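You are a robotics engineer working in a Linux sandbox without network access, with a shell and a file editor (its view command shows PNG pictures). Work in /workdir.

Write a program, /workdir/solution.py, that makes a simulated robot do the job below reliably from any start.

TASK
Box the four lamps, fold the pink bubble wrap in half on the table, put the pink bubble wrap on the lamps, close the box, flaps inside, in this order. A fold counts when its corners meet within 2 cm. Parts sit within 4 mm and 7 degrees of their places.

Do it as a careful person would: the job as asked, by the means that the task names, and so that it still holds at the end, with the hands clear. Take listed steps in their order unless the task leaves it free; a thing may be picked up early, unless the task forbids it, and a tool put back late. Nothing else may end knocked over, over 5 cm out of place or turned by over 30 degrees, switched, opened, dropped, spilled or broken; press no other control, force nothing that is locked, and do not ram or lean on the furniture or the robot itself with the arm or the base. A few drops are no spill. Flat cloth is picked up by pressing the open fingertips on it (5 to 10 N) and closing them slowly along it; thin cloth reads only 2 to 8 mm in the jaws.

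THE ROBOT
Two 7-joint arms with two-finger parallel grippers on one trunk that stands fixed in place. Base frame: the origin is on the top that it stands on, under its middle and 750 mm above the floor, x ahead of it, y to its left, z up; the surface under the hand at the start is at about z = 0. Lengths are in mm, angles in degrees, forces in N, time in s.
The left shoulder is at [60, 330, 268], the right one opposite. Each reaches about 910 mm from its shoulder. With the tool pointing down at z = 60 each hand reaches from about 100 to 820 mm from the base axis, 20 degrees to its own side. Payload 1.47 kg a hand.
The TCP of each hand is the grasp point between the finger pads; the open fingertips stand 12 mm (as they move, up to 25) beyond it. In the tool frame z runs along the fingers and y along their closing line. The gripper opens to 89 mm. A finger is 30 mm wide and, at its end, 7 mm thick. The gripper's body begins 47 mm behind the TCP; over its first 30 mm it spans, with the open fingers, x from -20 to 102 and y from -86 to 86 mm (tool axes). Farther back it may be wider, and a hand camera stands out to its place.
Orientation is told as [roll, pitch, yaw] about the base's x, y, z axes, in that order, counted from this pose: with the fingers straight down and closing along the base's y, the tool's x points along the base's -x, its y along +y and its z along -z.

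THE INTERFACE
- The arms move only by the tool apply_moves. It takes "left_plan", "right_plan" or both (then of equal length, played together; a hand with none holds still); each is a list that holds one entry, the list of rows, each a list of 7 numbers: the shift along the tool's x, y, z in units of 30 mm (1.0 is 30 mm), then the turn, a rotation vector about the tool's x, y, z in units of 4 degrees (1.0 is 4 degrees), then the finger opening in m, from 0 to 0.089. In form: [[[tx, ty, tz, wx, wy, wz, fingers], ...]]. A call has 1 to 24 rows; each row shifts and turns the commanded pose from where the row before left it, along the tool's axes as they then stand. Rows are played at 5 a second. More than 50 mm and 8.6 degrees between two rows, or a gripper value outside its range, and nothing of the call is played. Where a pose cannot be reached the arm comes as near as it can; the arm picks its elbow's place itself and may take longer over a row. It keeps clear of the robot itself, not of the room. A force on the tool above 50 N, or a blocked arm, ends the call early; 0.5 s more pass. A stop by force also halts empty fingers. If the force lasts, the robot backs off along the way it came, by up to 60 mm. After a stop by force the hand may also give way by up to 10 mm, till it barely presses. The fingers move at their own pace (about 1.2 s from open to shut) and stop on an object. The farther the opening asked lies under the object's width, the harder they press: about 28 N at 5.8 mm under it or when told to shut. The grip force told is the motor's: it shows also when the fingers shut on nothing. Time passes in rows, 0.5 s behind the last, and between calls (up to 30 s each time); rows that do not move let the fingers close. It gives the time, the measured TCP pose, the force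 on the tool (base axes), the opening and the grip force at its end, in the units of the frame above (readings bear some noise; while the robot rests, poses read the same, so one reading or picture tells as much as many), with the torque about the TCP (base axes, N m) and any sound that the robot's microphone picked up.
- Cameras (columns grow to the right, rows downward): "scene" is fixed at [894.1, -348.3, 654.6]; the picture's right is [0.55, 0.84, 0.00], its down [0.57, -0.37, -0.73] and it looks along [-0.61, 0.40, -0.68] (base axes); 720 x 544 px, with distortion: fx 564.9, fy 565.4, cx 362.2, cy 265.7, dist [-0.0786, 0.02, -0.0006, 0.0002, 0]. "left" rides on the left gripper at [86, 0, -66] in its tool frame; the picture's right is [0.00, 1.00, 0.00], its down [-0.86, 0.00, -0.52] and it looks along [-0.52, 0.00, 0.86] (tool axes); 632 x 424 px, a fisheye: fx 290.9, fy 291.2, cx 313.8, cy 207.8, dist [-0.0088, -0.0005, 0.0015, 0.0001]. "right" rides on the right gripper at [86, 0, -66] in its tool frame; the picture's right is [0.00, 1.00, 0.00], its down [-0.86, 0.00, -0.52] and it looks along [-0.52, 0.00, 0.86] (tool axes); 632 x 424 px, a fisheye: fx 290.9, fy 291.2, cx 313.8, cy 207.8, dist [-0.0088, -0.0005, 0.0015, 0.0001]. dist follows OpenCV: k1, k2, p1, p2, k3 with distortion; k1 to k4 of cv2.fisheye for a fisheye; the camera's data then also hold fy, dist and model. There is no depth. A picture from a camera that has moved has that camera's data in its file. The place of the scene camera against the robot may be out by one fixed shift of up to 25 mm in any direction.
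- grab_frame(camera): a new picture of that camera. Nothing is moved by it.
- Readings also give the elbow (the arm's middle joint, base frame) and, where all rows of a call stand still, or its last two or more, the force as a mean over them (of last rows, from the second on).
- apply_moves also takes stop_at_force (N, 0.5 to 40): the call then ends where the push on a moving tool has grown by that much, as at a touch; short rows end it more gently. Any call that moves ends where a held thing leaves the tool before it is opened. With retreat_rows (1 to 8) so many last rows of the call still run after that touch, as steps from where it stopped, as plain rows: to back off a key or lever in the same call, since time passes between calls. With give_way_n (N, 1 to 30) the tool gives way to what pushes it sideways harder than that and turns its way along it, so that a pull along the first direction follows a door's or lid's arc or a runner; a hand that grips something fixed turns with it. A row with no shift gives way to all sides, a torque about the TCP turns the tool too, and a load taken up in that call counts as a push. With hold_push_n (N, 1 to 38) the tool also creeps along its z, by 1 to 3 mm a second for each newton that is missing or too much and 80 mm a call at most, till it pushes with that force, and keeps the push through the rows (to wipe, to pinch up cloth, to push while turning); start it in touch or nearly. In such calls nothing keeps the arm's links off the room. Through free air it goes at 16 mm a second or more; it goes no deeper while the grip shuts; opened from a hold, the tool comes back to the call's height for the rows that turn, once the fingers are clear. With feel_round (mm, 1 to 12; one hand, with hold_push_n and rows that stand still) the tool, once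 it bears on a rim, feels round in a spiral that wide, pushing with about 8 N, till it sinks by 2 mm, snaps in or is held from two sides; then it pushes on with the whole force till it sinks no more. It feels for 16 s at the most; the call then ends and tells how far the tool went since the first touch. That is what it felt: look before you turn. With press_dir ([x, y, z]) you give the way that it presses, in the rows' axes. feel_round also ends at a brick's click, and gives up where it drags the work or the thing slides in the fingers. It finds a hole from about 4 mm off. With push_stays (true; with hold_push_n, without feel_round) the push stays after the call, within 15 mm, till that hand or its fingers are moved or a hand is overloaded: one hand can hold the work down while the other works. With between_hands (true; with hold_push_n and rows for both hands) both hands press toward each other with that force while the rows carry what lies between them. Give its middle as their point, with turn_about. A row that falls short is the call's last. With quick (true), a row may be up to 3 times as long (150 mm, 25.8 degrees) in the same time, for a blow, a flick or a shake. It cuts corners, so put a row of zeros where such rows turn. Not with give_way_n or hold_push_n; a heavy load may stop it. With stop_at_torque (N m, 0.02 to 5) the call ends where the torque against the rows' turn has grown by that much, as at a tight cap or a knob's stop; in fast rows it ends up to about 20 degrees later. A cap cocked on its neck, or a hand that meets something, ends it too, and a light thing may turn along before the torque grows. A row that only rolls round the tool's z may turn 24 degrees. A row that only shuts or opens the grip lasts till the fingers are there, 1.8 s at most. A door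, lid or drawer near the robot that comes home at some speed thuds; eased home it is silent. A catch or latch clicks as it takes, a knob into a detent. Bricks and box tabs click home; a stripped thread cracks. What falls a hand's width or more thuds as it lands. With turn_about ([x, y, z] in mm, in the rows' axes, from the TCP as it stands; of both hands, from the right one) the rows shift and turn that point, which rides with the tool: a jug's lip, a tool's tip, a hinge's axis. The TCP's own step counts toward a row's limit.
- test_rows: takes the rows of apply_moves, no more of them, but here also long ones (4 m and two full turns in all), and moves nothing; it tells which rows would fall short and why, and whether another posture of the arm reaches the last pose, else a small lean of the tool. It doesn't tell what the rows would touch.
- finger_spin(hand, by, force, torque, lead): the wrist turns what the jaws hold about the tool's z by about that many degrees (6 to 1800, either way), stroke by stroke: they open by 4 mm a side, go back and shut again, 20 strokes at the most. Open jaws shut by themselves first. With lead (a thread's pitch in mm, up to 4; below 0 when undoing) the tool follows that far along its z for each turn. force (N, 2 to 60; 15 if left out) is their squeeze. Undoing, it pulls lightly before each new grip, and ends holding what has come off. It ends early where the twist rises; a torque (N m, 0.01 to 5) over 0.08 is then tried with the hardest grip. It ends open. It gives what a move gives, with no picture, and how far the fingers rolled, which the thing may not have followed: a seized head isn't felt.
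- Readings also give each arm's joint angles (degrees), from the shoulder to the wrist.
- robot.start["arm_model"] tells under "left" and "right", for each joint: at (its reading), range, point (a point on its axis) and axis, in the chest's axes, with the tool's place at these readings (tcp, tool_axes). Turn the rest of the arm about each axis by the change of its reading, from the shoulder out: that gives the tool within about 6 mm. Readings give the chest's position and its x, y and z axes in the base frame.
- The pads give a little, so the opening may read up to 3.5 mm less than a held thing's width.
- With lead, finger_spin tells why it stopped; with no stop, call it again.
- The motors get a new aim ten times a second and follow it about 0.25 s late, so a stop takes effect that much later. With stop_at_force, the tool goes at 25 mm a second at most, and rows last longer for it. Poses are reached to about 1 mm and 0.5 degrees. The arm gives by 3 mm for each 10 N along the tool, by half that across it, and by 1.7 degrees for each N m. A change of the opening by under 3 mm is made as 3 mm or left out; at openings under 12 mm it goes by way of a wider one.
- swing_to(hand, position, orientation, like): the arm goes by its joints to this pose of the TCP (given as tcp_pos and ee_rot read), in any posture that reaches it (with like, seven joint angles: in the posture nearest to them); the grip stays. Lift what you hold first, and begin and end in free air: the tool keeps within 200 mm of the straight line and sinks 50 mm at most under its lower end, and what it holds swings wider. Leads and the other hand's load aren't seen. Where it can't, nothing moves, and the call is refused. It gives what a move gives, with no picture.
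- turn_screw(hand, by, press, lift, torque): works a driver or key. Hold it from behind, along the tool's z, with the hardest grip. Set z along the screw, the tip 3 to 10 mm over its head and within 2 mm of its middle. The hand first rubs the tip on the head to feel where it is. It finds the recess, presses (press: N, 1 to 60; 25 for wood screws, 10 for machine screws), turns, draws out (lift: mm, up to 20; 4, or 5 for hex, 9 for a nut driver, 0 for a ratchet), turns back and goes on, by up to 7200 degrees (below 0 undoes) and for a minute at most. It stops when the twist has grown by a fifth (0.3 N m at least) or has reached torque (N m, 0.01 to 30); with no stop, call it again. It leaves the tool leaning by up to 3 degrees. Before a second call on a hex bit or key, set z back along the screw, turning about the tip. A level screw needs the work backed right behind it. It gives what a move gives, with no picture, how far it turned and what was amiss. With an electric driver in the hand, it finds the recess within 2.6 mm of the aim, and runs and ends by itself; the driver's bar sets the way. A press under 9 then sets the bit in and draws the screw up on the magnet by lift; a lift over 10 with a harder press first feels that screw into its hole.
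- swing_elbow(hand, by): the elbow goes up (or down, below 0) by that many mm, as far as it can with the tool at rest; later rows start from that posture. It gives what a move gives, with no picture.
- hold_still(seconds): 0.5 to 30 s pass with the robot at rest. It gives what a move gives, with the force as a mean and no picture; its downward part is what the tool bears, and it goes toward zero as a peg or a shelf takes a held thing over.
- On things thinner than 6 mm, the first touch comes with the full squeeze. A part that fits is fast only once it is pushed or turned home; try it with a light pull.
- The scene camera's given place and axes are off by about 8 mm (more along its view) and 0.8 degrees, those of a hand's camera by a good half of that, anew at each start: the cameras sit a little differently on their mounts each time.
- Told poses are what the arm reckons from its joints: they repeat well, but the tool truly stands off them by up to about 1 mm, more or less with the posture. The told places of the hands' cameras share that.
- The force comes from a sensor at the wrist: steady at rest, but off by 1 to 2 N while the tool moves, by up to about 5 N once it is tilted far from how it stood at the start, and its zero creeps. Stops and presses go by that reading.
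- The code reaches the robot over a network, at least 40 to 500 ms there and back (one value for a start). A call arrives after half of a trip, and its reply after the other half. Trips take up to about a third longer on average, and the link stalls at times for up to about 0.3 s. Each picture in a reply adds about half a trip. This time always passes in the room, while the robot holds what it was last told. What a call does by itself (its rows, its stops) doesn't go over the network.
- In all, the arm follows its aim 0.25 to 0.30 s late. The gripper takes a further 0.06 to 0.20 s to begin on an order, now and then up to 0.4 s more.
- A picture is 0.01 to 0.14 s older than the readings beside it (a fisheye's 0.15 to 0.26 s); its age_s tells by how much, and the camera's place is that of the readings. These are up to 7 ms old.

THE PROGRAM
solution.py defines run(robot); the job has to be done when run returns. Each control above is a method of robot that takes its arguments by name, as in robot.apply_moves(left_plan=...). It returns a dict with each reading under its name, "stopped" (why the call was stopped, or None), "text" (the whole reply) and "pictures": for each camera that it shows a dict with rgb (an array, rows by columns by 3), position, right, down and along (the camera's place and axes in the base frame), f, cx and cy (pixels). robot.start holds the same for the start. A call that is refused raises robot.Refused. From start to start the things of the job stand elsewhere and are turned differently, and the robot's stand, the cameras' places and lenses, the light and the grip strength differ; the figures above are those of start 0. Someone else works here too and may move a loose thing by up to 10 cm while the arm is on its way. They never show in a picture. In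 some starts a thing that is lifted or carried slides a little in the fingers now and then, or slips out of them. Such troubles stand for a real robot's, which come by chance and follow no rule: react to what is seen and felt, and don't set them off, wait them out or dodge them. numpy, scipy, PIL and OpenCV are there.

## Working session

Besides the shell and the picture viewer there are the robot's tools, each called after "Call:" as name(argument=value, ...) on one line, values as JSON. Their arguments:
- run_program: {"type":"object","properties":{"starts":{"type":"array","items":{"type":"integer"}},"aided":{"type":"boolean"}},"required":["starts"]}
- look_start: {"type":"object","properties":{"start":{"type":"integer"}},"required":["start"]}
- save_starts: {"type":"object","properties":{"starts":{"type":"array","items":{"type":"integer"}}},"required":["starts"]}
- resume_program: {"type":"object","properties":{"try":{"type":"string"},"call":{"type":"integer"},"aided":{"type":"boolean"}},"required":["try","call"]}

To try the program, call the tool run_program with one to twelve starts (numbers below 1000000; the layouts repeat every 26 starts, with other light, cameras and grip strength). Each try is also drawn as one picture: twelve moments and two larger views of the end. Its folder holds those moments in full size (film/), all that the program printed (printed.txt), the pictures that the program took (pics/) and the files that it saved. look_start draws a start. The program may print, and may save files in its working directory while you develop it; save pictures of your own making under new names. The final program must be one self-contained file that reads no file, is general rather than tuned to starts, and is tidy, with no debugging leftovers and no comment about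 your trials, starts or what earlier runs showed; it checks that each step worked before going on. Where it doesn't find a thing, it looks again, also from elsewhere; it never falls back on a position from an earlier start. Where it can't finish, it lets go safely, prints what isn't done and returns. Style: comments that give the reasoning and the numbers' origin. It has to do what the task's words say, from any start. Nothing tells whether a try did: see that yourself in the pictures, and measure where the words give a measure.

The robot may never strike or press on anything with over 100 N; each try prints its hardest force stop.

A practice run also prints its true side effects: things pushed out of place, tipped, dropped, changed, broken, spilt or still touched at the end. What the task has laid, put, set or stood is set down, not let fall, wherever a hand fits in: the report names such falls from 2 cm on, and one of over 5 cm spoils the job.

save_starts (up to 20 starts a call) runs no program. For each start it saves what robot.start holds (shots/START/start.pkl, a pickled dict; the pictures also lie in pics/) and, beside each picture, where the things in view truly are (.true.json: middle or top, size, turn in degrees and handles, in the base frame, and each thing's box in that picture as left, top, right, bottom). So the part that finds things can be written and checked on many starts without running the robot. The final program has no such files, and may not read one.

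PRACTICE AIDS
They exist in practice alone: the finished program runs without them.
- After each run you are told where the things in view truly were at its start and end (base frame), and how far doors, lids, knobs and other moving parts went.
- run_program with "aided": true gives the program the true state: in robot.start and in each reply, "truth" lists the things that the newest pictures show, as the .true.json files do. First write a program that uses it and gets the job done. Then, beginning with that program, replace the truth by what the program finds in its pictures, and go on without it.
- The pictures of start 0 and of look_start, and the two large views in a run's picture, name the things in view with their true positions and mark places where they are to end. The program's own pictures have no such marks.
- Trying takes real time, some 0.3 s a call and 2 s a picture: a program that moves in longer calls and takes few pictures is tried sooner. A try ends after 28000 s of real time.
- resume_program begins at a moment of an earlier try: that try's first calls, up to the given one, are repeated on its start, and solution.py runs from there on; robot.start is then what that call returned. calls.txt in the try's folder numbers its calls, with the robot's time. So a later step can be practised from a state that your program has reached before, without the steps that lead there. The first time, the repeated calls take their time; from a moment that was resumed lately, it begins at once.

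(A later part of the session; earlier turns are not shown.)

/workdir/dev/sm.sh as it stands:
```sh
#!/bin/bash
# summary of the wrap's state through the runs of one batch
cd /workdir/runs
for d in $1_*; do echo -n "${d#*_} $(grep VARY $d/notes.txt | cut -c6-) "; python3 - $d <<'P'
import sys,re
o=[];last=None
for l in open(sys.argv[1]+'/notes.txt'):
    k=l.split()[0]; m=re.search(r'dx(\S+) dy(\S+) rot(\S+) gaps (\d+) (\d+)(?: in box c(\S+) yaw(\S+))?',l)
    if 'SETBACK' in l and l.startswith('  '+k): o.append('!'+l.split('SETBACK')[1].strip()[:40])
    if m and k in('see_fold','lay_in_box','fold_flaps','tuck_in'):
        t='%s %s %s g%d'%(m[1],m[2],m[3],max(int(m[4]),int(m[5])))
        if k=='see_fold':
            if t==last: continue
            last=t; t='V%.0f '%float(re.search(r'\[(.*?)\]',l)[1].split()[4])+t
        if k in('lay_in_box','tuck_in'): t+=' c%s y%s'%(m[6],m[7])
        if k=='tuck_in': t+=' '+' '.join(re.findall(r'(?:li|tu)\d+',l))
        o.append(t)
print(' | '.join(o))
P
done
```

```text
truly, at the end (base frame, mm): mailer box middle [480.0, -176.0, 30.0], turned 0.0 degrees; long wrapped lamp middle [552.0, -176.0, 24.0], turned 1.0 degrees; short wrapped lamp middle [461.0, -177.0, 24.0], turned -4.0 degrees; long wrapped lamp middle [508.0, -177.0, 24.0], turned -3.0 degrees; long wrapped lamp middle [409.0, -172.0, 24.0], turned 3.0 degrees; pink bubble wrap middle [477.0, -180.0, 49.0], its own corners [[393.0, -248.0, 40.0], [396.0, -250.0, 45.0], [561.0, -242.0, 50.0], [558.0, -258.0, 44.0]], 50% lying open; table top [350.0, -50.0, 0.0], turned -90.0 degrees; lamps top [480.0, -176.0, 45.0], turned 0.0 degrees; mailer box left flap middle [418.0, -173.0, 59.0], turned to 1.0 degrees (shut 0.0, open 180.0); mailer box lid middle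 [480.0, -174.0, 62.0], turned to 0.1 degrees (shut 0.0, open 180.0); mailer box right flap middle [543.0, -174.0, 59.0], turned to 1.0 degrees (shut 0.0, open 180.0); parcel scale tare button middle [238.0, 491.0, 19.0], slid to -0.0 (shut 0.0, open 2.0); parcel scale middle [345.0, 565.0, 9.0], turned -90.0 degrees; green pass sticker middle [250.0, 351.0, 1.0], turned -90.0 degrees; green pass sticker middle [300.0, 355.0, 1.0], turned -80.0 degrees; sticker sheet middle [300.0, 355.0, 0.0], turned -86.0 degrees
truly, parts that move: mailer box lid turns from 0 (shut) to 180 (open) degrees: 180.9 at the start, 0.1 to 187.7 on the way, 0.1 at the end; mailer box tuck flap turns from 90 (shut) to 0 (open) degrees: 68 at the start, 30.3 to 87.2 on the way, 87.2 at the end; mailer box right flap turns from 0 (shut) to 180 (open) degrees: 152.1 at the start, -0 to 152.6 on the way, 1 at the end; mailer box left flap turns from 0 (shut) to 180 (open) degrees: 180.1 at the start, -0 to 180.6 on the way, 1 at the end; parcel scale tare button slides from 0 (shut) to 2 (open) mm: -0 at the start, -0 to -0 on the way, -0 at the end; print key slides from 0 (shut) to 3 (open) mm: -0 at the start, -0 to -0 on the way, -0 at the end
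Done.
END wrap top57 dx+2 dy+8 rot+17 gaps 6 17 in box c(-3,-4) yaw-3

start 1104: the program ran to its end; ended at 538 s after 292 calls; force stops 0; side effects: none; picture: runs/063_start1104/film.png
truly, at the start (base frame, mm): mailer box middle [466.0, -271.0, 30.0], turned 76.0 degrees; long wrapped lamp middle [325.0, 148.0, 21.0], turned -92.0 degrees; short wrapped lamp middle [341.0, 75.0, 21.0], turned -95.0 degrees; long wrapped lamp middle [318.0, 11.0, 21.0], turned -89.0 degrees; long wrapped lamp middle [225.0, -91.0, 21.0], turned -67.0 degrees; pink bubble wrap middle [540.0, 15.0, 2.0], its own corners [[458.0, 170.0, 2.0], [457.0, -140.0, 3.0], [622.0, -140.0, 2.0], [623.0, 170.0, 2.0]], 100% lying open; table top [350.0, -50.0, 0.0], turned -90.0 degrees; lamps top [466.0, -271.0, 45.0], turned 76.0 degrees; mailer box right flap middle [497.0, -142.0, 76.0], turned to 152.1 degrees (shut 0.0, open 180.0); mailer box lid middle [292.0, -226.0, 60.0], turned to 180.9 degrees (shut 0.0, open 180.0); mailer box tuck flap middle [201.0, -204.0, 74.0], turned to 68.0 degrees (shut 90.0, open 0.0); mailer box left flap middle [430.0, -403.0, 58.0], turned to 180.1 degrees (shut 0.0, open 180.0); white weighing tray middle [295.0, 258.0, 13.0], turned -90.0 degrees; green pass sticker middle [350.0, 358.0, 1.0], turned -70.0 degrees; green pass sticker middle [300.0, 355.0, 1.0], turned -80.0 degrees; sticker sheet middle [300.0, 355.0, 0.0], turned -86.0 degrees
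truly, at the end (base frame, mm): mailer box middle [479.0, -177.0, 30.0], turned 0.0 degrees; long wrapped lamp middle [551.0, -178.0, 24.0], turned -1.0 degrees; short wrapped lamp middle [461.0, -179.0, 24.0], turned -4.0 degrees; long wrapped lamp middle [508.0, -178.0, 24.0], turned -4.0 degrees; long wrapped lamp middle [407.0, -173.0, 24.0], turned 4.0 degrees; pink bubble wrap middle [484.0, -179.0, 49.0], its own corners [[407.0, -247.0, 40.0], [405.0, -256.0, 43.0], [568.0, -235.0, 50.0], [572.0, -248.0, 45.0]], 50% lying open; table top [350.0, -50.0, 0.0], turned -90.0 degrees; lamps top [479.0, -177.0, 45.0], turned 0.0 degrees; mailer box left flap middle [417.0, -174.0, 59.0], turned to 1.0 degrees (shut 0.0, open 180.0); mailer box lid middle [479.0, -175.0, 62.0], turned to 0.5 degrees (shut 0.0, open 180.0); mailer box right flap middle [542.0, -175.0, 59.0], turned to 1.0 degrees (shut 0.0, open 180.0); parcel scale tare button middle [238.0, 491.0, 19.0], slid to -0.0 (shut 0.0, open 2.0); parcel scale middle [345.0, 565.0, 9.0], turned -90.0 degrees; green pass sticker middle [250.0, 351.0, 1.0], turned -90.0 degrees; green pass sticker middle [300.0, 355.0, 1.0], turned -80.0 degrees; sticker sheet middle [300.0, 355.0, 0.0], turned -86.0 degrees
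truly, parts that move: mailer box right flap turns from 0 (shut) to 180 (open) degrees: 152.1 at the start, -0 to 152.7 on the way, 1 at the end; mailer box lid turns from 0 (shut) to 180 (open) degrees: 180.9 at the start, 0.4 to 185.6 on the way, 0.5 at the end; mailer box tuck flap turns from 90 (shut) to 0 (open) degrees: 68 at the start, 9 to 87.7 on the way, 87.7 at the end; mailer box left flap turns from 0 (shut) to 180 (open) degrees: 180.1 at the start, -0 to 180.7 on the way, 1 at the end; parcel scale tare button slides from 0 (shut) to 2 (open) mm: -0 at the start, -0 to -0 on the way, -0 at the end
Done.
END wrap top57 dx-2 dy+2 rot+21 gaps 10 14 in box c(5,-1) yaw0 (

start 1105: the program ran to its end; ended at 584 s after 318 calls; force stops 0; side effects: none; picture: runs/063_start1105/film.png
truly, at the start (base frame, mm): mailer box middle [439.0, -202.0, 30.0], turned -78.0 degrees; long wrapped lamp middle [245.0, 262.0, 21.0], turned -91.0 degrees; short wrapped lamp middle [244.0, 183.0, 21.0], turned -99.0 degrees; long wrapped lamp middle [261.0, 111.0, 21.0], turned 89.0 degrees; long wrapped lamp middle [225.0, 13.0, 21.0], turned -62.0 degrees; pink bubble wrap middle [540.0, 115.0, 2.0], its own corners [[458.0, 270.0, 2.0], [458.0, -40.0, 3.0], [622.0, -40.0, 2.0], [623.0, 270.0, 2.0]], 100% lying open; table top [350.0, 50.0, 0.0], turned -90.0 degrees; lamps top [439.0, -202.0, 45.0], turned -78.0 degrees; mailer box left flap middle [412.0, -67.0, 58.0], turned to 180.1 degrees (shut 0.0, open 180.0); mailer box lid middle [615.0, -163.0, 60.0], turned to 180.9 degrees (shut 0.0, open 180.0); mailer box right flap middle [470.0, -331.0, 76.0], turned to 152.1 degrees (shut 0.0, open 180.0); mailer box tuck flap middle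 [706.0, -143.0, 74.0], turned to 68.0 degrees (shut 90.0, open 0.0); white weighing tray middle [295.0, 358.0, 13.0], turned -90.0 degrees; green pass sticker middle [300.0, 455.0, 1.0], turned -80.0 degrees; green pass sticker middle [350.0, 458.0, 1.0], turned -70.0 degrees; sticker sheet middle [300.0, 455.0, 0.0], turned -86.0 degrees
truly, at the end (base frame, mm): mailer box middle [498.0, -211.0, 30.0], turned -90.0 degrees; long wrapped lamp middle [264.0, 266.0, 21.0], turned -91.0 degrees; short wrapped lamp middle [498.0, -135.0, 24.0], turned -92.0 degrees; long wrapped lamp middle [496.0, -239.0, 24.0], turned 85.0 degrees; long wrapped lamp middle [497.0, -282.0, 24.0], turned -88.0 degrees; pink bubble wrap middle [540.0, 115.0, 2.0], its own corners [[458.0, 270.0, 2.0], [458.0, -40.0, 3.0], [622.0, -40.0, 2.0], [623.0, 270.0, 2.0]], 100% lying open; table top [350.0, 50.0, 0.0], turned -90.0 degrees; lamps top [498.0, -211.0, 45.0], turned -90.0 degrees; parcel scale tare button middle [238.0, 591.0, 19.0], slid to -0.0 (shut 0.0, open 2.0); parcel scale middle [345.0, 665.0, 9.0], turned -90.0 degrees; green pass sticker middle [250.0, 451.0, 1.0], turned -90.0 degrees; green pass sticker middle [300.0, 455.0, 1.0], turned -80.0 degrees; sticker sheet middle [300.0, 455.0, 0.0], turned -86.0 degrees; green pass sticker middle [350.0, 458.0, 1.0], turned -70.0 degrees; marker pen middle [460.0, 470.0, 9.0], turned -70.0 degrees; white weighing tray middle [313.0, 351.0, 13.0], turned -90.0 degrees
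truly, parts that move: mailer box left flap turns from 0 (shut) to 180 (open) degrees: 180.1 at the start, 180.1 to 180.4 on the way, 180.4 at the end; mailer box lid turns from 0 (shut) to 180 (open) degrees: 180.9 at the start, 180.9 to 184 on the way, 184 at the end; mailer box right flap turns from 0 (shut) to 180 (open) degrees: 152.1 at the start, 152.1 to 152.3 on the way, 152.3 at the end; mailer box tuck flap turns from 90 (shut) to 0 (open) degrees: 68 at the start, 68 to 68 on the way, 68 at the end; parcel scale tare button slides from 0 (shut) to 2 (open) mm: -0 at the start, -0 to -0 on the way, -0 at the end
Could not box the four lamps: the fingers met something beside the lamp
Could not box the four lamps: the fingers met something beside the lamp
Could not box the four lamps: the fingers met something beside the lamp
Could not box the four lamps: the fingers met something beside the lamp
Could not box the four lamps: a lamp is not to be seen
Could not box the four lamps: a lamp is not to be seen
Could not box the four lamps: a lamp is not to be seen
Not done: box the four lamps; fold the wrap in half; put the wrap on the lamps; close the box
END wrap top3 dx-0 dy-310 rot+0 gaps 310 310

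start 1106: the program ran to its end; ended at 632 s after 318 calls; force stops 0; side effects: none; picture: runs/063_start1106/film.png
truly, at the start (base frame, mm): mailer box middle [317.0, -157.0, 30.0], turned -15.0 degrees; long wrapped lamp middle [218.0, 254.0, 21.0], turned -88.0 degrees; short wrapped lamp middle [310.0, 180.0, 21.0], turned -88.0 degrees; long wrapped lamp middle [331.0, 112.0, 21.0], turned -95.0 degrees; long wrapped lamp middle [286.0, 28.0, 21.0], turned -86.0 degrees; pink bubble wrap middle [540.0, 115.0, 2.0], its own corners [[458.0, 270.0, 2.0], [458.0, -40.0, 3.0], [622.0, -40.0, 2.0], [622.0, 270.0, 2.0]], 100% lying open; lamps top [317.0, -157.0, 45.0], turned -15.0 degrees; mailer box lid middle [362.0, 17.0, 60.0], turned to 180.9 degrees (shut 0.0, open 180.0); mailer box right flap middle [446.0, -188.0, 76.0], turned to 152.1 degrees (shut 0.0, open 180.0); mailer box tuck flap middle [385.0, 107.0, 74.0], turned to 68.0 degrees (shut 90.0, open 0.0); mailer box left flap middle [185.0, -120.0, 58.0], turned to 180.1 degrees (shut 0.0, open 180.0); white weighing tray middle [295.0, 358.0, 13.0], turned -90.0 degrees; green pass sticker middle [350.0, 459.0, 1.0], turned -70.0 degrees; green pass sticker middle [300.0, 455.0, 1.0], turned -80.0 degrees; sticker sheet middle [300.0, 455.0, 0.0], turned -86.0 degrees; marker pen middle [460.0, 470.0, 9.0], turned -70.0 degrees
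truly, at the end (base frame, mm): mailer box middle [482.0, -72.0, 30.0], turned 0.0 degrees; long wrapped lamp middle [554.0, -73.0, 24.0], turned 2.0 degrees; short wrapped lamp middle [463.0, -76.0, 24.0], turned -3.0 degrees; long wrapped lamp middle [510.0, -74.0, 24.0], turned -1.0 degrees; long wrapped lamp middle [412.0, -69.0, 24.0], turned 3.0 degrees; pink bubble wrap middle [483.0, -81.0, 49.0], its own corners [[404.0, -152.0, 37.0], [403.0, -156.0, 40.0], [567.0, -140.0, 50.0], [569.0, -155.0, 44.0]], 49% lying open; table top [350.0, 50.0, 0.0], turned -90.0 degrees; lamps top [482.0, -72.0, 45.0], turned 0.0 degrees; mailer box left flap middle [420.0, -70.0, 59.0], turned to 1.0 degrees (shut 0.0, open 180.0); mailer box lid middle [483.0, -70.0, 62.0], turned to 0.2 degrees (shut 0.0, open 180.0); mailer box right flap middle [545.0, -70.0, 59.0], turned to 1.0 degrees (shut 0.0, open 180.0); parcel scale tare button middle [237.0, 591.0, 19.0], slid to -0.0 (shut 0.0, open 2.0); parcel scale middle [345.0, 665.0, 9.0], turned -90.0 degrees; green pass sticker middle [250.0, 451.0, 1.0], turned -90.0 degrees; green pass sticker middle [300.0, 455.0, 1.0], turned -80.0 degrees; sticker sheet middle [300.0, 455.0, 0.0], turned -86.0 degrees
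truly, parts that move: mailer box lid turns from 0 (shut) to 180 (open) degrees: 180.9 at the start, 0.2 to 186.7 on the way, 0.2 at the end; mailer box right flap turns from 0 (shut) to 180 (open) degrees: 152.1 at the start, -0 to 152.7 on the way, 1 at the end; mailer box tuck flap turns from 90 (shut) to 0 (open) degrees: 68 at the start, 8.3 to 87.4 on the way, 87.4 at the end; mailer box left flap turns from 0 (shut) to 180 (open) degrees: 180.1 at the start, -0 to 180.7 on the way, 1 at the end; parcel scale tare button slides from 0 (shut) to 2 (open) mm: -0 at the start, -0 to -0 on the way, -0 at the end
Done.
END wrap top57 dx-1 dy+5 rot+18 gaps 5 16 in box c(1,-9) yaw-1 (

start 1107: the program ran to its end; ended at 551 s after 288 calls; force stops 0; side effects: none; picture: runs/063_start1107/film.png
truly, at the start (base frame, mm): mailer box middle [344.0, -232.0, 30.0], turned -17.0 degrees; long wrapped lamp middle [304.0, 208.0, 21.0], turned -90.0 degrees; short wrapped lamp middle [327.0, 140.0, 21.0], turned -89.0 degrees; long wrapped lamp middle [338.0, 63.0, 21.0], turned -87.0 degrees; long wrapped lamp middle [220.0, -49.0, 21.0], turned -73.0 degrees; pink bubble wrap middle [540.0, 65.0, 2.0], its own corners [[458.0, 220.0, 2.0], [457.0, -90.0, 3.0], [622.0, -90.0, 2.0], [623.0, 220.0, 2.0]], 100% lying open; table top [350.0, 0.0, 0.0], turned -90.0 degrees; lamps top [344.0, -232.0, 45.0], turned -17.0 degrees; mailer box lid middle [398.0, -61.0, 60.0], turned to 180.9 degrees (shut 0.0, open 180.0); mailer box tuck flap middle [425.0, 29.0, 74.0], turned to 68.0 degrees (shut 90.0, open 0.0); mailer box right flap middle [471.0, -270.0, 76.0], turned to 152.1 degrees (shut 0.0, open 180.0); mailer box left flap middle [214.0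, -189.0, 58.0], turned to 180.1 degrees (shut 0.0, open 180.0); white weighing tray middle [295.0, 308.0, 13.0], turned -90.0 degrees; green pass sticker middle [350.0, 408.0, 1.0], turned -70.0 degrees; green pass sticker middle [300.0, 405.0, 1.0], turned -80.0 degrees; sticker sheet middle [300.0, 405.0, 0.0], turned -86.0 degrees
truly, at the end (base frame, mm): mailer box middle [479.0, -135.0, 30.0], turned 0.0 degrees; long wrapped lamp middle [551.0, -136.0, 24.0], turned -1.0 degrees; short wrapped lamp middle [462.0, -136.0, 24.0], turned -2.0 degrees; long wrapped lamp middle [508.0, -135.0, 24.0], turned -4.0 degrees; long wrapped lamp middle [407.0, -131.0, 24.0], turned 4.0 degrees; pink bubble wrap middle [473.0, -136.0, 49.0], its own corners [[386.0, -196.0, 42.0], [389.0, -207.0, 45.0], [554.0, -206.0, 50.0], [550.0, -215.0, 45.0]], 50% lying open; table top [350.0, 0.0, 0.0], turned -90.0 degrees; lamps top [479.0, -135.0, 45.0], turned 0.0 degrees; mailer box left flap middle [416.0, -132.0, 59.0], turned to 1.0 degrees (shut 0.0, open 180.0); mailer box lid middle [479.0, -133.0, 62.0], turned to 0.4 degrees (shut 0.0, open 180.0); mailer box right flap middle [542.0, -132.0, 59.0], turned to 1.0 degrees (shut 0.0, open 180.0); parcel scale tare button middle [238.0, 541.0, 19.0], slid to -0.0 (shut 0.0, open 2.0); parcel scale middle [345.0, 615.0, 9.0], turned -90.0 degrees; green pass sticker middle [250.0, 401.0, 1.0], turned -90.0 degrees; green pass sticker middle [300.0, 405.0, 1.0], turned -80.0 degrees; sticker sheet middle [300.0, 405.0, 0.0], turned -86.0 degrees
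truly, parts that move: mailer box lid turns from 0 (shut) to 180 (open) degrees: 180.9 at the start, 0.4 to 185.1 on the way, 0.4 at the end; mailer box tuck flap turns from 90 (shut) to 0 (open) degrees: 68 at the start, 18.4 to 87.5 on the way, 87.5 at the end; mailer box right flap turns from 0 (shut) to 180 (open) degrees: 152.1 at the start, -0 to 152.7 on the way, 1 at the end; mailer box left flap turns from 0 (shut) to 180 (open) degrees: 180.1 at the start, -0 to 180.6 on the way, 1 at the end; parcel scale tare button slides from 0 (shut) to 2 (open) mm: -0 at the start, -0 to -0 on the way, -0 at the end
Done.
END wrap top57 dx+4 dy-0 rot+19 gaps 12 11 in box c(-6,-1) yaw-6

start 1108: the program ran to its end; ended at 517 s after 289 calls; force stops 0; side effects: none; picture: runs/063_start1108/film.png
truly, at the start (base frame, mm): mailer box middle [404.0, -272.0, 30.0], turned 26.0 degrees; long wrapped lamp middle [320.0, 158.0, 21.0], turned -83.0 degrees; short wrapped lamp middle [300.0, 71.0, 21.0], turned -90.0 degrees; long wrapped lamp middle [310.0, 10.0, 21.0], turned -88.0 degrees; pink bubble wrap middle [540.0, 15.0, 2.0], its own corners [[458.0, 170.0, 2.0], [457.0, -140.0, 3.0], [622.0, -140.0, 2.0], [623.0, 170.0, 2.0]], 100% lying open; lamps top [404.0, -272.0, 45.0], turned 26.0 degrees; mailer box right flap middle [522.0, -212.0, 76.0], turned to 152.1 degrees (shut 0.0, open 180.0); mailer box lid middle [325.0, -110.0, 60.0], turned to 180.9 degrees (shut 0.0, open 180.0); mailer box tuck flap middle [284.0, -26.0, 74.0], turned to 68.0 degrees (shut 90.0, open 0.0); mailer box left flap middle [279.0, -330.0, 58.0], turned to 180.1 degrees (shut 0.0, open 180.0); white weighing tray middle [295.0, 258.0, 13.0],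 turned -90.0 degrees; green pass sticker middle [350.0, 358.0, 1.0], turned -70.0 degrees; green pass sticker middle [300.0, 355.0, 1.0], turned -80.0 degrees; sticker sheet middle [300.0, 355.0, 0.0], turned -86.0 degrees; marker pen middle [460.0, 370.0, 9.0], turned -70.0 degrees; green pass sticker middle [250.0, 351.0, 1.0], turned -90.0 degrees
truly, at the end (base frame, mm): mailer box middle [479.0, -170.0, 30.0], turned 0.0 degrees; long wrapped lamp middle [551.0, -169.0, 24.0], turned 1.0 degrees; short wrapped lamp middle [461.0, -174.0, 24.0], turned -2.0 degrees; long wrapped lamp middle [508.0, -169.0, 24.0], turned -2.0 degrees; long wrapped lamp middle [407.0, -168.0, 24.0], turned 4.0 degrees; pink bubble wrap middle [482.0, -170.0, 49.0], its own corners [[402.0, -237.0, 41.0], [403.0, -247.0, 44.0], [567.0, -229.0, 50.0], [567.0, -242.0, 45.0]], 49% lying open; table top [350.0, -50.0, 0.0], turned -90.0 degrees; lamps top [479.0, -170.0, 45.0], turned 0.0 degrees; mailer box left flap middle [416.0, -168.0, 59.0], turned to 1.0 degrees (shut 0.0, open 180.0); mailer box lid middle [479.0, -168.0, 62.0], turned to 0.0 degrees (shut 0.0, open 180.0); mailer box right flap middle [542.0, -168.0, 59.0], turned to 1.0 degrees (shut 0.0, open 180.0); parcel scale tare button middle [238.0, 491.0, 19.0], slid to -0.0 (shut 0.0, open 2.0); parcel scale middle [345.0, 565.0, 9.0], turned -90.0 degrees; green pass sticker middle [250.0, 351.0, 1.0], turned -90.0 degrees; green pass sticker middle [300.0, 355.0, 1.0], turned -80.0 degrees; sticker sheet middle [300.0, 355.0, 0.0], turned -86.0 degrees
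truly, parts that move: mailer box right flap turns from 0 (shut) to 180 (open) degrees: 152.1 at the start, -0 to 152.6 on the way, 1 at the end; mailer box lid turns from 0 (shut) to 180 (open) degrees: 180.9 at the start, 0 to 186.2 on the way, 0 at the end; mailer box tuck flap turns from 90 (shut) to 0 (open) degrees: 68 at the start, 16.1 to 87.1 on the way, 87.1 at the end; mailer box left flap turns from 0 (shut) to 180 (open) degrees: 180.1 at the start, -0 to 180.6 on the way, 1 at the end; parcel scale tare button slides from 0 (shut) to 2 (open) mm: -0 at the start, -0 to -0 on the way, -0 at the end
Done.
END wrap top57 dx+0 dy+2 rot+21 gaps 10 14 in box c(3,0) yaw-1 (

start 1109: the program ran to its end; ended at 600 s after 289 calls; force stops 0; side effects: none; picture: runs/063_start1109/film.png
truly, at the start (base frame, mm): mailer box middle [308.0, -190.0, 30.0], turned -4.0 degrees; long wrapped lamp middle [290.0, 257.0, 21.0], turned -88.0 degrees; short wrapped lamp middle [310.0, 180.0, 21.0], turned -88.0 degrees; long wrapped lamp middle [276.0, 110.0, 21.0], turned -85.0 degrees; long wrapped lamp middle [216.0, 10.0, 21.0], turned -84.0 degrees; pink bubble wrap middle [540.0, 115.0, 2.0], its own corners [[458.0, 270.0, 2.0], [458.0, -40.0, 3.0], [622.0, -40.0, 2.0], [622.0, 270.0, 2.0]], 100% lying open; table top [350.0, 50.0, 0.0], turned -90.0 degrees; lamps top [308.0, -190.0, 45.0], turned -4.0 degrees; mailer box right flap middle [441.0, -197.0, 76.0], turned to 152.1 degrees (shut 0.0, open 180.0); mailer box lid middle [322.0, -10.0, 60.0], turned to 180.9 degrees (shut 0.0, open 180.0); mailer box tuck flap middle [328.0, 83.0, 74.0], turned to 68.0 degrees (shut 90.0, open 0.0); mailer box left flap middle [172.0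, -177.0, 58.0], turned to 180.1 degrees (shut 0.0, open 180.0); white weighing tray middle [295.0, 358.0, 13.0], turned -90.0 degrees; green pass sticker middle [350.0, 459.0, 1.0], turned -70.0 degrees; marker pen middle [460.0, 470.0, 9.0], turned -70.0 degrees; green pass sticker middle [300.0, 455.0, 1.0], turned -80.0 degrees
truly, at the end (base frame, mm): mailer box middle [478.0, -74.0, 30.0], turned 0.0 degrees; long wrapped lamp middle [550.0, -75.0, 24.0], turned 2.0 degrees; short wrapped lamp middle [460.0, -78.0, 24.0], turned -3.0 degrees; long wrapped lamp middle [507.0, -75.0, 24.0], turned -2.0 degrees; long wrapped lamp middle [406.0, -74.0, 24.0], turned 3.0 degrees; pink bubble wrap middle [481.0, -73.0, 49.0], its own corners [[406.0, -146.0, 40.0], [403.0, -150.0, 44.0], [567.0, -130.0, 50.0], [571.0, -142.0, 45.0]], 50% lying open; table top [350.0, 50.0, 0.0], turned -90.0 degrees; lamps top [478.0, -74.0, 45.0], turned 0.0 degrees; mailer box left flap middle [415.0, -71.0, 59.0], turned to 1.0 degrees (shut 0.0, open 180.0); mailer box lid middle [478.0, -72.0, 63.0], turned to 0.9 degrees (shut 0.0, open 180.0); mailer box right flap middle [541.0, -72.0, 59.0], turned to 1.0 degrees (shut 0.0, open 180.0); parcel scale tare button middle [237.0, 591.0, 19.0], slid to -0.0 (shut 0.0, open 2.0); parcel scale middle [345.0, 665.0, 9.0], turned -90.0 degrees; green pass sticker middle [250.0, 451.0, 1.0], turned -90.0 degrees; green pass sticker middle [300.0, 455.0, 1.0], turned -80.0 degrees; sticker sheet middle [300.0, 455.0, 0.0], turned -86.0 degrees
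truly, parts that move: mailer box right flap turns from 0 (shut) to 180 (open) degrees: 152.1 at the start, -0 to 152.7 on the way, 1 at the end; mailer box lid turns from 0 (shut) to 180 (open) degrees: 180.9 at the start, 0.5 to 188.3 on the way, 0.9 at the end; mailer box tuck flap turns from 90 (shut) to 0 (open) degrees: 68 at the start, 13.1 to 88 on the way, 88 at the end; mailer box left flap turns from 0 (shut) to 180 (open) degrees: 180.1 at the start, -0 to 180.7 on the way, 1 at the end; parcel scale tare button slides from 0 (shut) to 2 (open) mm: -0 at the start, -0 to -0 on the way, -0 at the end
Done.
END wrap top57 dx-2 dy+4 rot+15 gaps 6 14 in box c(3,1) yaw1 (-7

start 1110: the program ran to its end; ended at 569 s after 320 calls; force stops 0; side effects: none; picture: runs/063_start1110/film.png
truly, at the start (base frame, mm): mailer box middle [350.0, -240.0, 30.0], turned -18.0 degrees; long wrapped lamp middle [232.0, 257.0, 21.0], turned -89.0 degrees; short wrapped lamp middle [328.0, 180.0, 21.0], turned -90.0 degrees; long wrapped lamp middle [282.0, 110.0, 21.0], turned -90.0 degrees; long wrapped lamp middle [251.0, 5.0, 21.0], turned -87.0 degrees; pink bubble wrap middle [540.0, 115.0, 2.0], its own corners [[458.0, 270.0, 2.0], [458.0, -40.0, 3.0], [622.0, -40.0, 2.0], [623.0, 270.0, 2.0]], 100% lying open; table top [350.0, 50.0, 0.0], turned -90.0 degrees; lamps top [350.0, -240.0, 45.0], turned -18.0 degrees; mailer box lid middle [405.0, -69.0, 60.0], turned to 180.9 degrees (shut 0.0, open 180.0); mailer box tuck flap middle [433.0, 20.0, 74.0], turned to 68.0 degrees (shut 90.0, open 0.0); mailer box right flap middle [477.0, -278.0, 76.0], turned to 152.1 degrees (shut 0.0, open 180.0); mailer box left flap middle [220.0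, -196.0, 58.0], turned to 180.1 degrees (shut 0.0, open 180.0); white weighing tray middle [295.0, 358.0, 13.0], turned -90.0 degrees; green pass sticker middle [350.0, 458.0, 1.0], turned -70.0 degrees; green pass sticker middle [300.0, 455.0, 1.0], turned -80.0 degrees; sticker sheet middle [300.0, 455.0, 0.0], turned -86.0 degrees
truly, at the end (base frame, mm): mailer box middle [481.0, -79.0, 30.0], turned -1.0 degrees; long wrapped lamp middle [552.0, -81.0, 24.0], turned -1.0 degrees; short wrapped lamp middle [462.0, -82.0, 24.0], turned -4.0 degrees; long wrapped lamp middle [509.0, -80.0, 24.0], turned -4.0 degrees; long wrapped lamp middle [409.0, -74.0, 24.0], turned 3.0 degrees; pink bubble wrap middle [477.0, -84.0, 49.0], its own corners [[395.0, -147.0, 41.0], [397.0, -160.0, 44.0], [561.0, -146.0, 50.0], [560.0, -158.0, 45.0]], 49% lying open; table top [350.0, 50.0, 0.0], turned -90.0 degrees; lamps top [481.0, -79.0, 45.0], turned -1.0 degrees; mailer box left flap middle [418.0, -76.0, 59.0], turned to 1.0 degrees (shut 0.0, open 180.0); mailer box lid middle [481.0, -77.0, 62.0], turned to 0.6 degrees (shut 0.0, open 180.0); mailer box right flap middle [544.0, -78.0, 59.0], turned to 1.0 degrees (shut 0.0, open 180.0); mailer box tuck flap middle [479.0, -166.0, 48.0], turned to 87.7 degrees (shut 90.0, open 0.0); parcel scale tare button middle [238.0, 591.0, 19.0], slid to -0.0 (shut 0.0, open 2.0); parcel scale middle [345.0, 665.0, 9.0], turned -90.0 degrees; green pass sticker middle [250.0, 451.0, 1.0], turned -90.0 degrees; green pass sticker middle [300.0, 455.0, 1.0], turned -80.0 degrees
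truly, parts that move: mailer box lid turns from 0 (shut) to 180 (open) degrees: 180.9 at the start, 0.6 to 186.3 on the way, 0.6 at the end; mailer box tuck flap turns from 90 (shut) to 0 (open) degrees: 68 at the start, 24.8 to 87.7 on the way, 87.7 at the end; mailer box right flap turns from 0 (shut) to 180 (open) degrees: 152.1 at the start, -0 to 152.7 on the way, 1 at the end; mailer box left flap turns from 0 (shut) to 180 (open) degrees: 180.1 at the start, -0 to 180.6 on the way, 1 at the end; parcel scale tare button slides from 0 (shut) to 2 (open) mm: -0 at the start, -0 to -0 on the way, -0 at the end; print key slides from 0 (shut) to 3 (open) mm: -0 at the start, -0 to -0 on the way, -0 at the end
Done.
END wrap top57 dx+1 dy+0 rot+24 gaps 13 13 in box c(-3,-5) yaw-2

start 1111: the program ran to its end; ended at 554 s after 299 calls; force stops 0; side effects: none; picture: runs/063_start1111/film.png
truly, at the start (base frame, mm): mailer box middle [389.0, -183.0, 30.0], turned -36.0 degrees; long wrapped lamp middle [320.0, 247.0, 21.0], turned -91.0 degrees; short wrapped lamp middle [310.0, 180.0, 21.0], turned -88.0 degrees; long wrapped lamp middle [344.0, 110.0, 21.0], turned -85.0 degrees; long wrapped lamp middle [255.0, 21.0, 21.0], turned -77.0 degrees; pink bubble wrap middle [540.0, 115.0, 2.0], its own corners [[458.0, 270.0, 2.0], [458.0, -40.0, 3.0], [622.0, -40.0, 2.0], [623.0, 270.0, 2.0]], 100% lying open; table top [350.0, 50.0, 0.0], turned -90.0 degrees; lamps top [389.0, -183.0, 45.0], turned -36.0 degrees; mailer box left flap middle [280.0, -102.0, 49.0], turned to 194.3 degrees (shut 0.0, open 180.0); mailer box lid middle [494.0, -38.0, 53.0], turned to 185.6 degrees (shut 0.0, open 180.0); mailer box right flap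 middle [499.0, -259.0, 76.0], turned to 152.3 degrees (shut 0.0, open 180.0); mailer box tuck flap middle [549.0, 39.0, 59.0], turned to 68.0 degrees (shut 90.0, open 0.0); white weighing tray middle [295.0, 358.0, 13.0], turned -90.0 degrees
truly, at the end (base frame, mm): mailer box middle [481.0, -81.0, 30.0], turned -6.0 degrees; long wrapped lamp middle [552.0, -88.0, 24.0], turned -4.0 degrees; short wrapped lamp middle [462.0, -82.0, 24.0], turned -9.0 degrees; long wrapped lamp middle [509.0, -84.0, 24.0], turned -8.0 degrees; long wrapped lamp middle [410.0, -70.0, 24.0], turned -3.0 degrees; pink bubble wrap middle [477.0, -82.0, 49.0], its own corners [[384.0, -144.0, 41.0], [391.0, -142.0, 46.0], [555.0, -150.0, 50.0], [547.0, -169.0, 45.0]], 49% lying open; table top [350.0, 50.0, 0.0], turned -90.0 degrees; lamps top [481.0, -81.0, 45.0], turned -6.0 degrees; mailer box left flap middle [419.0, -72.0, 59.0], turned to 1.0 degrees (shut 0.0, open 180.0); mailer box lid middle [482.0, -79.0, 62.0], turned to 0.3 degrees (shut 0.0, open 180.0); mailer box right flap middle [544.0, -85.0, 59.0], turned to 1.0 degrees (shut 0.0, open 180.0); parcel scale tare button middle [238.0, 591.0, 19.0], slid to -0.0 (shut 0.0, open 2.0); parcel scale middle [345.0, 665.0, 9.0], turned -90.0 degrees; green pass sticker middle [250.0, 451.0, 1.0], turned -90.0 degrees; green pass sticker middle [300.0, 455.0, 1.0], turned -80.0 degrees; sticker sheet middle [300.0, 455.0, 0.0], turned -86.0 degrees
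truly, parts that move: mailer box left flap turns from 0 (shut) to 180 (open) degrees: 194.3 at the start, -0 to 194.8 on the way, 1 at the end; mailer box lid turns from 0 (shut) to 180 (open) degrees: 185.6 at the start, 0.3 to 191.4 on the way, 0.3 at the end; mailer box right flap turns from 0 (shut) to 180 (open) degrees: 152.3 at the start, -0 to 152.9 on the way, 1 at the end; mailer box tuck flap turns from 90 (shut) to 0 (open) degrees: 68 at the start, 37.4 to 87.4 on the way, 87.4 at the end; parcel scale tare button slides from 0 (shut) to 2 (open) mm: -0 at the start, -0 to -0 on the way, -0 at the end
Done.
END wrap top57 dx+6 dy+11 rot+16 gaps 9 21 in box c(-3,-1) yaw-2
```

```bash
cd /workdir; dev/sm.sh 063; cut -c1-220 runs/063_start1105/notes.txt | sed -n 8,70p; grep -v '^W' runs/063_start1105/trace.txt | tail -12 | cut -c1-200
```

```text
start1100 7.0 8 V133 +4 +4 +19 g15 | +6 -0 +21 g14 c(8,-10) y-3 | -0 +4 +17 g15 | +2 +2 +22 g14 c(-1,-4) y-3 li0 tu87
start1101 8.5 8 V134 -2 +8 +15 g17 | -0 +0 +16 g10 c(5,-7) y-3 | -2 +8 +17 g18 | -1 +4 +20 g16 c(1,-1) y-1 li0 tu87
start1102 7.0 8 V132 +2 +3 +16 g12 | +7 +4 +25 g18 c(1,-7) y-8 | +4 +6 +25 g20 | +5 +2 +26 g17 c(-2,-2) y-7 li0 tu87
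start1103 7.0 8 V135 +6 +10 +19 g21 | +7 +7 +18 g18 c(8,-7) y-2 | +0 +10 +15 g19 | +2 +8 +17 g17 c(-3,-4) y-3 li0 tu87
start1104 8.5 8 V135 -3 -7 +10 g13 | -0 -3 +14 g10 c(6,-7) y-1 | -5 +4 +15 g15 | -2 +2 +21 g14 c(5,-1) y0 li0 tu88
start1105 7.0 8 !the fingers met something beside the lam | !the fingers met something beside the lam | !the fingers met something beside the lam | !the fingers met something beside the lam | !a lamp is not to be seen | !a lamp is not to be seen | !a lamp is not to be seen
start1106 7.0 8 V134 +2 +8 +17 g18 | +4 +2 +20 g14 c(6,-13) y-3 | -2 +8 +15 g17 | -1 +5 +18 g16 c(1,-9) y-1 li0 tu87
start1107 8.5 8 V138 +2 -6 +12 g13 | +8 +3 +24 g18 c(4,-6) y-7 | +0 +4 +19 g15 | +4 -0 +19 g12 c(-6,-1) y-6 li0 tu88
start1108 8.5 8 V136 -1 -8 +10 g13 | +2 -4 +17 g13 c(6,-7) y-2 | -1 +4 +16 g14 | +0 +2 +21 g14 c(3,0) y-1 li0 tu87
start1109 7.0 8 V139 -1 -16 +11 g21 | +2 +2 +15 g11 c(8,-3) y0 | -6 +6 +11 g15 | -2 +4 +15 g14 c(3,1) y1 li1 tu88
start1110 8.5 8 V131 -0 +6 +13 g14 | +2 -2 +21 g13 c(6,-10) y-4 | -2 +3 +18 g15 | +1 +0 +24 g13 c(-3,-5) y-2 li1 tu88
start1111 8.5 8 V138 +2 +9 +14 g17 | +8 +14 +19 g27 c(0,-9) y-1 | +4 +14 +13 g22 | +6 +11 +16 g21 c(-3,-1) y-2 li0 tu87
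  calibrate 45-58 t102 [538.5 114.3   0.7] [-0.2  1.6 -0.7 -0.4 -0.2 -0.4]
get_ready 0-58 t102  wrap top3 dx-0 dy-310 rot+0 gaps 310 310 boxerr [0.1 0.5 0.1] le180 li181 ri152 tu68
  see_box 58-62 t110 [ 498.9 -214.7  -89.9  181.4  180.1  151.9] boxerr [-0.1  0.3  0.1] le180 li181 ri152 tu68 
  see_lamps 62-65 t115 [261.2 112.5  -0.6 164.   33.7] [244.4 183.5  -7.9 128.1  38.6] [226.6  14.1  27.7 150.1  44.5] [245.  261.6  -1.3 163.   48.2]
  pick_lamp 65-72 t131 right [244.6 263.   -1.6 166.7  45.7] w48.1 f10.9
  draw_out 72-75 t136 True wrap top3 dx-0 dy-310 rot+0 gaps 310 310 boxerr [-0.1  0.3  0.1] le180 li181 ri152 tu68
  see_box 75-79 t142 [ 499.  -214.4  -89.9  181.3  180.2  152.3] boxerr [0.  0.6 0.1] le180 li181 ri152 tu68 
  see_lamps 79-88 t156 [260.6 113.4  -0.6 163.4  35.7] [243.1 184.1  -7.6 127.9  38.1] [263.3 266.7  -0.9 163.6  46.1] [225.7  14.8  27.8 149.7  49. ]
  pick_lamp 88-95 t171 right [224.9  12.5  27.8 153.7  44.7] w48.8 f17.1
  draw_out 95-95 t171 False wrap top3 dx-0 dy-310 rot+0 gaps 310 310 boxerr [0.  0.6 0.1] le180 li181 ri152 tu68
    lamp_offset 98-98 t177 1.2
    box_stayed 98-98 t177 True wrap top3 dx-0 dy-310 rot+0 gaps 310 310 boxerr [0.  0.6 0.1] le180 li181 ri152 tu68
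  put_lamp 95-102 t187 u57 high 4 158(55,-1,24)
  see_box 102-106 t192 [ 499.  -216.   -89.7  181.4  180.   152.1] boxerr [0.  1.  0.3] le180 li182 ri152 tu68 158(55,-1,24)
  see_lamps 106-115 t208 [260.4 113.3  -0.6 163.2  35.6] [243.1 184.   -7.6 128.1  38.1] [263.4 266.7  -0.8 163.4  46. ]
    pick_lamp 115 SETBACK the fingers met something beside the lamp
  box_lamps 58 SETBACK the fingers met something beside the lamp
let_go 121-124 t228  wrap top3 dx-0 dy-310 rot+0 gaps 310 310 boxerr [0.  1.  0.3] le180 li182 ri152 tu68
  see_box 124-127 t233 [ 498.8 -215.9  -89.7  181.5  180.   151.7] boxerr [-0.2  1.1  0.3] le180 li182 ri152 tu68 158(55,-1,24)
  see_lamps 127-136 t248 [260.5 113.3  -0.6 163.1  35.7] [243.1 183.9  -7.4 128.1  38. ] [263.4 266.5  -0.8 163.6  46.1]
    pick_lamp 136 SETBACK the fingers met something beside the lamp
  box_lamps 124 SETBACK the fingers met something beside the lamp
let_go 142-145 t266  wrap top3 dx-0 dy-310 rot+0 gaps 310 310 boxerr [-0.2  1.1  0.3] le180 li182 ri152 tu68
  see_box 145-148 t271 [ 498.8 -215.7  -89.7  181.5  180.1  151.9] boxerr [-0.2  1.3  0.3] le180 li182 ri152 tu68 158(55,-1,24)
  see_lamps 148-157 t286 [260.3 113.1  -0.6 162.8  35.5] [243.  183.6  -7.5 128.   38. ] [263.1 266.4  -0.7 163.7  45.9]
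    pick_lamp 157 SETBACK the fingers met something beside the lamp
  box_lamps 145 SETBACK the fingers met something beside the lamp
let_go 163-166 t303  wrap top3 dx-0 dy-310 rot+0 gaps 310 310 boxerr [-0.2  1.3  0.3] le180 li182 ri152 tu68
  see_box 166-169 t308 [ 498.8 -215.7  -89.7  181.4  180.1  151.9] boxerr [-0.2  1.3  0.3] le180 li182 ri152 tu68 158(55,-1,24)
  see_lamps 169-178 t324 [260.3 113.2  -0.5 163.   35.7] [243.  183.8  -7.5 128.   37.8] [263.1 266.4  -0.7 163.6  45.9]
    pick_lamp 178 SETBACK the fingers met something beside the lamp
  box_lamps 166 SETBACK the fingers met something beside the lamp
let_go 184-187 t343  wrap top3 dx-0 dy-310 rot+0 gaps 310 310 boxerr [-0.2  1.3  0.3] le180 li182 ri152 tu68
  see_box 187-190 t348 [ 499.  -215.7  -89.7  181.5  180.2  152. ] boxerr [-0.   1.3  0.3] le180 li182 ri152 tu68 158(55,-1,24)
  see_lamps 190-202 t368 [261.  112.2  -0.6 163.8  33.6] [244.2 183.2  -8.1 128.3  38.8]
  pick_lamp 202-210 t386 right [243.1 183.5  -7.4 131.1  38.8] w39.5 f14.7
  draw_out 210-210 t386 False wrap top3 dx-0 dy-310 rot+0 gaps 310 310 boxerr [-0.   1.3  0.3] le180 li182 ri152 tu68
    lamp_offset 213-213 t392 0.4
    box_stayed 213-213 t392 True wrap top3 dx-0 dy-310 rot+0 gaps 310 310 boxerr [-0.   1.3  0.3] le180 li182 ri152 tu68
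  put_lamp 210-217 t401 u-60 high 4 134(-61,-1,24) 158(55,-2,24)
  see_box 217-221 t406 [ 498.7 -213.7  -89.9  181.9  180.4  152.3] boxerr [-0.3  1.3  0.1] le180 li182 ri152 tu68 134(-61,-1,24) 158(55,-2,24)
  spread 221-226 t421 [-38.  29.] [-55.  47.] 134(-76,-2,24) 158(72,-1,24)
  see_box 226-230 t426 [ 498.7 -212.5  -90.   181.8  180.1  152.2] boxerr [-0.3  0.5  0. ] le180 li182 ri152 tu68 134(-76,-2,24) 158(72,-1,24)
  see_lamps 230-242 t446 [261.  112.1  -0.6 163.8  33.7]
  pick_lamp 242-250 t463 right [261.3 112.6  -0.6 166.1  34.4] w35.5 f15.1
  draw_out 250-250 t463 False wrap top3 dx-0 dy-310 rot+0 gaps 310 310 boxerr [-0.3  0.5  0. ] le180 li182 ri152 tu68
    lamp_offset 253-253 t469 -0.1
    box_stayed 253-253 t469 True wrap top3 dx-0 dy-310 rot+0 gaps 310 310 boxerr [-0.3  0.5  0. ] le180 li182 ri152 tu68
  put_lamp 250-257 t479 u8 high 4 134(-76,-2,24) 171(7,-1,24) 158(72,-2,24)
  see_box 257-261 t484 [ 498.7 -212.6  -90.   182.   180.3  151.9] boxerr [-0.3  0.4 -0. ] le180 li182 ri152 tu68 134(-76,-2,24) 171(7,-1,24) 158(72,-2,24)
  spread 261-266 t498 [-53. -13.] [-54.   7.] 134(-76,0,24) 171(28,-2,24) 158(71,-1,24)
  see_box 266-270 t502 [ 498.4 -209.9  -90.3  183.9  180.3  151.8] boxerr [ 0.4  1.1 -0.3] le180 li184 ri152 tu68 134(-76,0,24) 171(28,-2,24) 158(71,-1,24)
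    see_lamps 270 SETBACK a lamp is not to be seen
  box_lamps 187 SETBACK a lamp is not to be seen
let_go 282-284 t528  wrap top3 dx-0 dy-310 rot+0 gaps 310 310 boxerr [ 0.4  1.1 -0.3] le180 li184 ri152 tu68
  see_box 284-287 t532 [ 498.2 -209.9  -90.3  184.1  180.3  152. ] boxerr [ 0.2  1.1 -0.3] le180 li184 ri152 tu68 134(-76,0,24) 171(28,-2,24) 158(71,-1,24)
    see_lamps 287 SETBACK a lamp is not to be seen
  box_lamps 284 SETBACK a lamp is not to be seen
let_go 299-301 t556  wrap top3 dx-0 dy-310 rot+0 gaps 310 310 boxerr [ 0.2  1.1 -0.3] le180 li184 ri152 tu68
  see_box 301-304 t560 [ 498.3 -210.1  -90.3  183.9  180.2  152. ] boxerr [ 0.3  0.9 -0.3] le180 li184 ri152 tu68 134(-76,0,24) 171(28,-2,24) 158(71,-1,24)
    see_lamps 304 SETBACK a lamp is not to be seen
  box_lamps 301 SETBACK a lamp is not to be seen
let_go 316-318 t584  wrap top3 dx-0 dy-310 rot+0 gaps 310 310 boxerr [ 0.3  0.9 -0.3] le180 li184 ri152 tu68
96 ['put_lamp'] lamp158 [225.0, 13.0, 21.0] -> [499.0, -272.0, 88.0] hand 15 [250. 591. 320.] [ 499. -272.  103.]
100 ['put_lamp'] lamp158 [498.0, -271.0, 87.0] -> [498.0, -271.0, 24.0] hand 15 [250. 591. 320.] [ 497. -271.   39.]
211 ['put_lamp'] lamp134 [243.0, 184.0, 21.0] -> [499.0, -156.0, 89.0] hand 20 [250. 590. 320.] [ 499. -156.  109.]
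214 ['put_lamp'] lamp134 [499.0, -156.0, 89.0] -> [498.0, -156.0, 86.0] hand 17 [250. 590. 320.] [ 499. -156.  106.]
215 ['put_lamp'] lamp134 [498.0, -156.0, 86.0] -> [498.0, -156.0, 24.0] hand 20 [250. 590. 320.] [ 498. -155.   44.]
225 ['spread'] lamp134 [498.0, -154.0, 24.0] -> [498.0, -137.0, 26.0] hand 57 [250. 590. 320.] [ 499. -209.   38.]
225 ['spread'] lamp158 [497.0, -270.0, 24.0] -> [498.0, -285.0, 25.0] hand 62 [250. 590. 320.] [ 499. -209.   38.]
251 ['put_lamp'] lamp171 [261.0, 113.0, 21.0] -> [497.0, -220.0, 88.0] hand 16 [250. 590. 320.] [ 498. -221.  104.]
255 ['put_lamp'] lamp171 [498.0, -220.0, 87.0] -> [498.0, -220.0, 24.0] hand 16 [250. 590. 320.] [ 499. -220.   40.]
265 ['spread'] mailer box [499.0, -213.0, 30.0] -> [498.0, -210.0, 30.0] hand 23 [250. 590. 320.] [ 499. -189.   38.]
265 ['spread'] lamp134 [497.0, -137.0, 24.0] -> [498.0, -134.0, 25.0] hand 54 [250. 590. 320.] [ 499. -189.   38.]
265 ['spread'] lamp171 [498.0, -220.0, 24.0] -> [496.0, -240.0, 24.0] hand 34 [250. 590. 320.] [ 499. -189.   38.]
```

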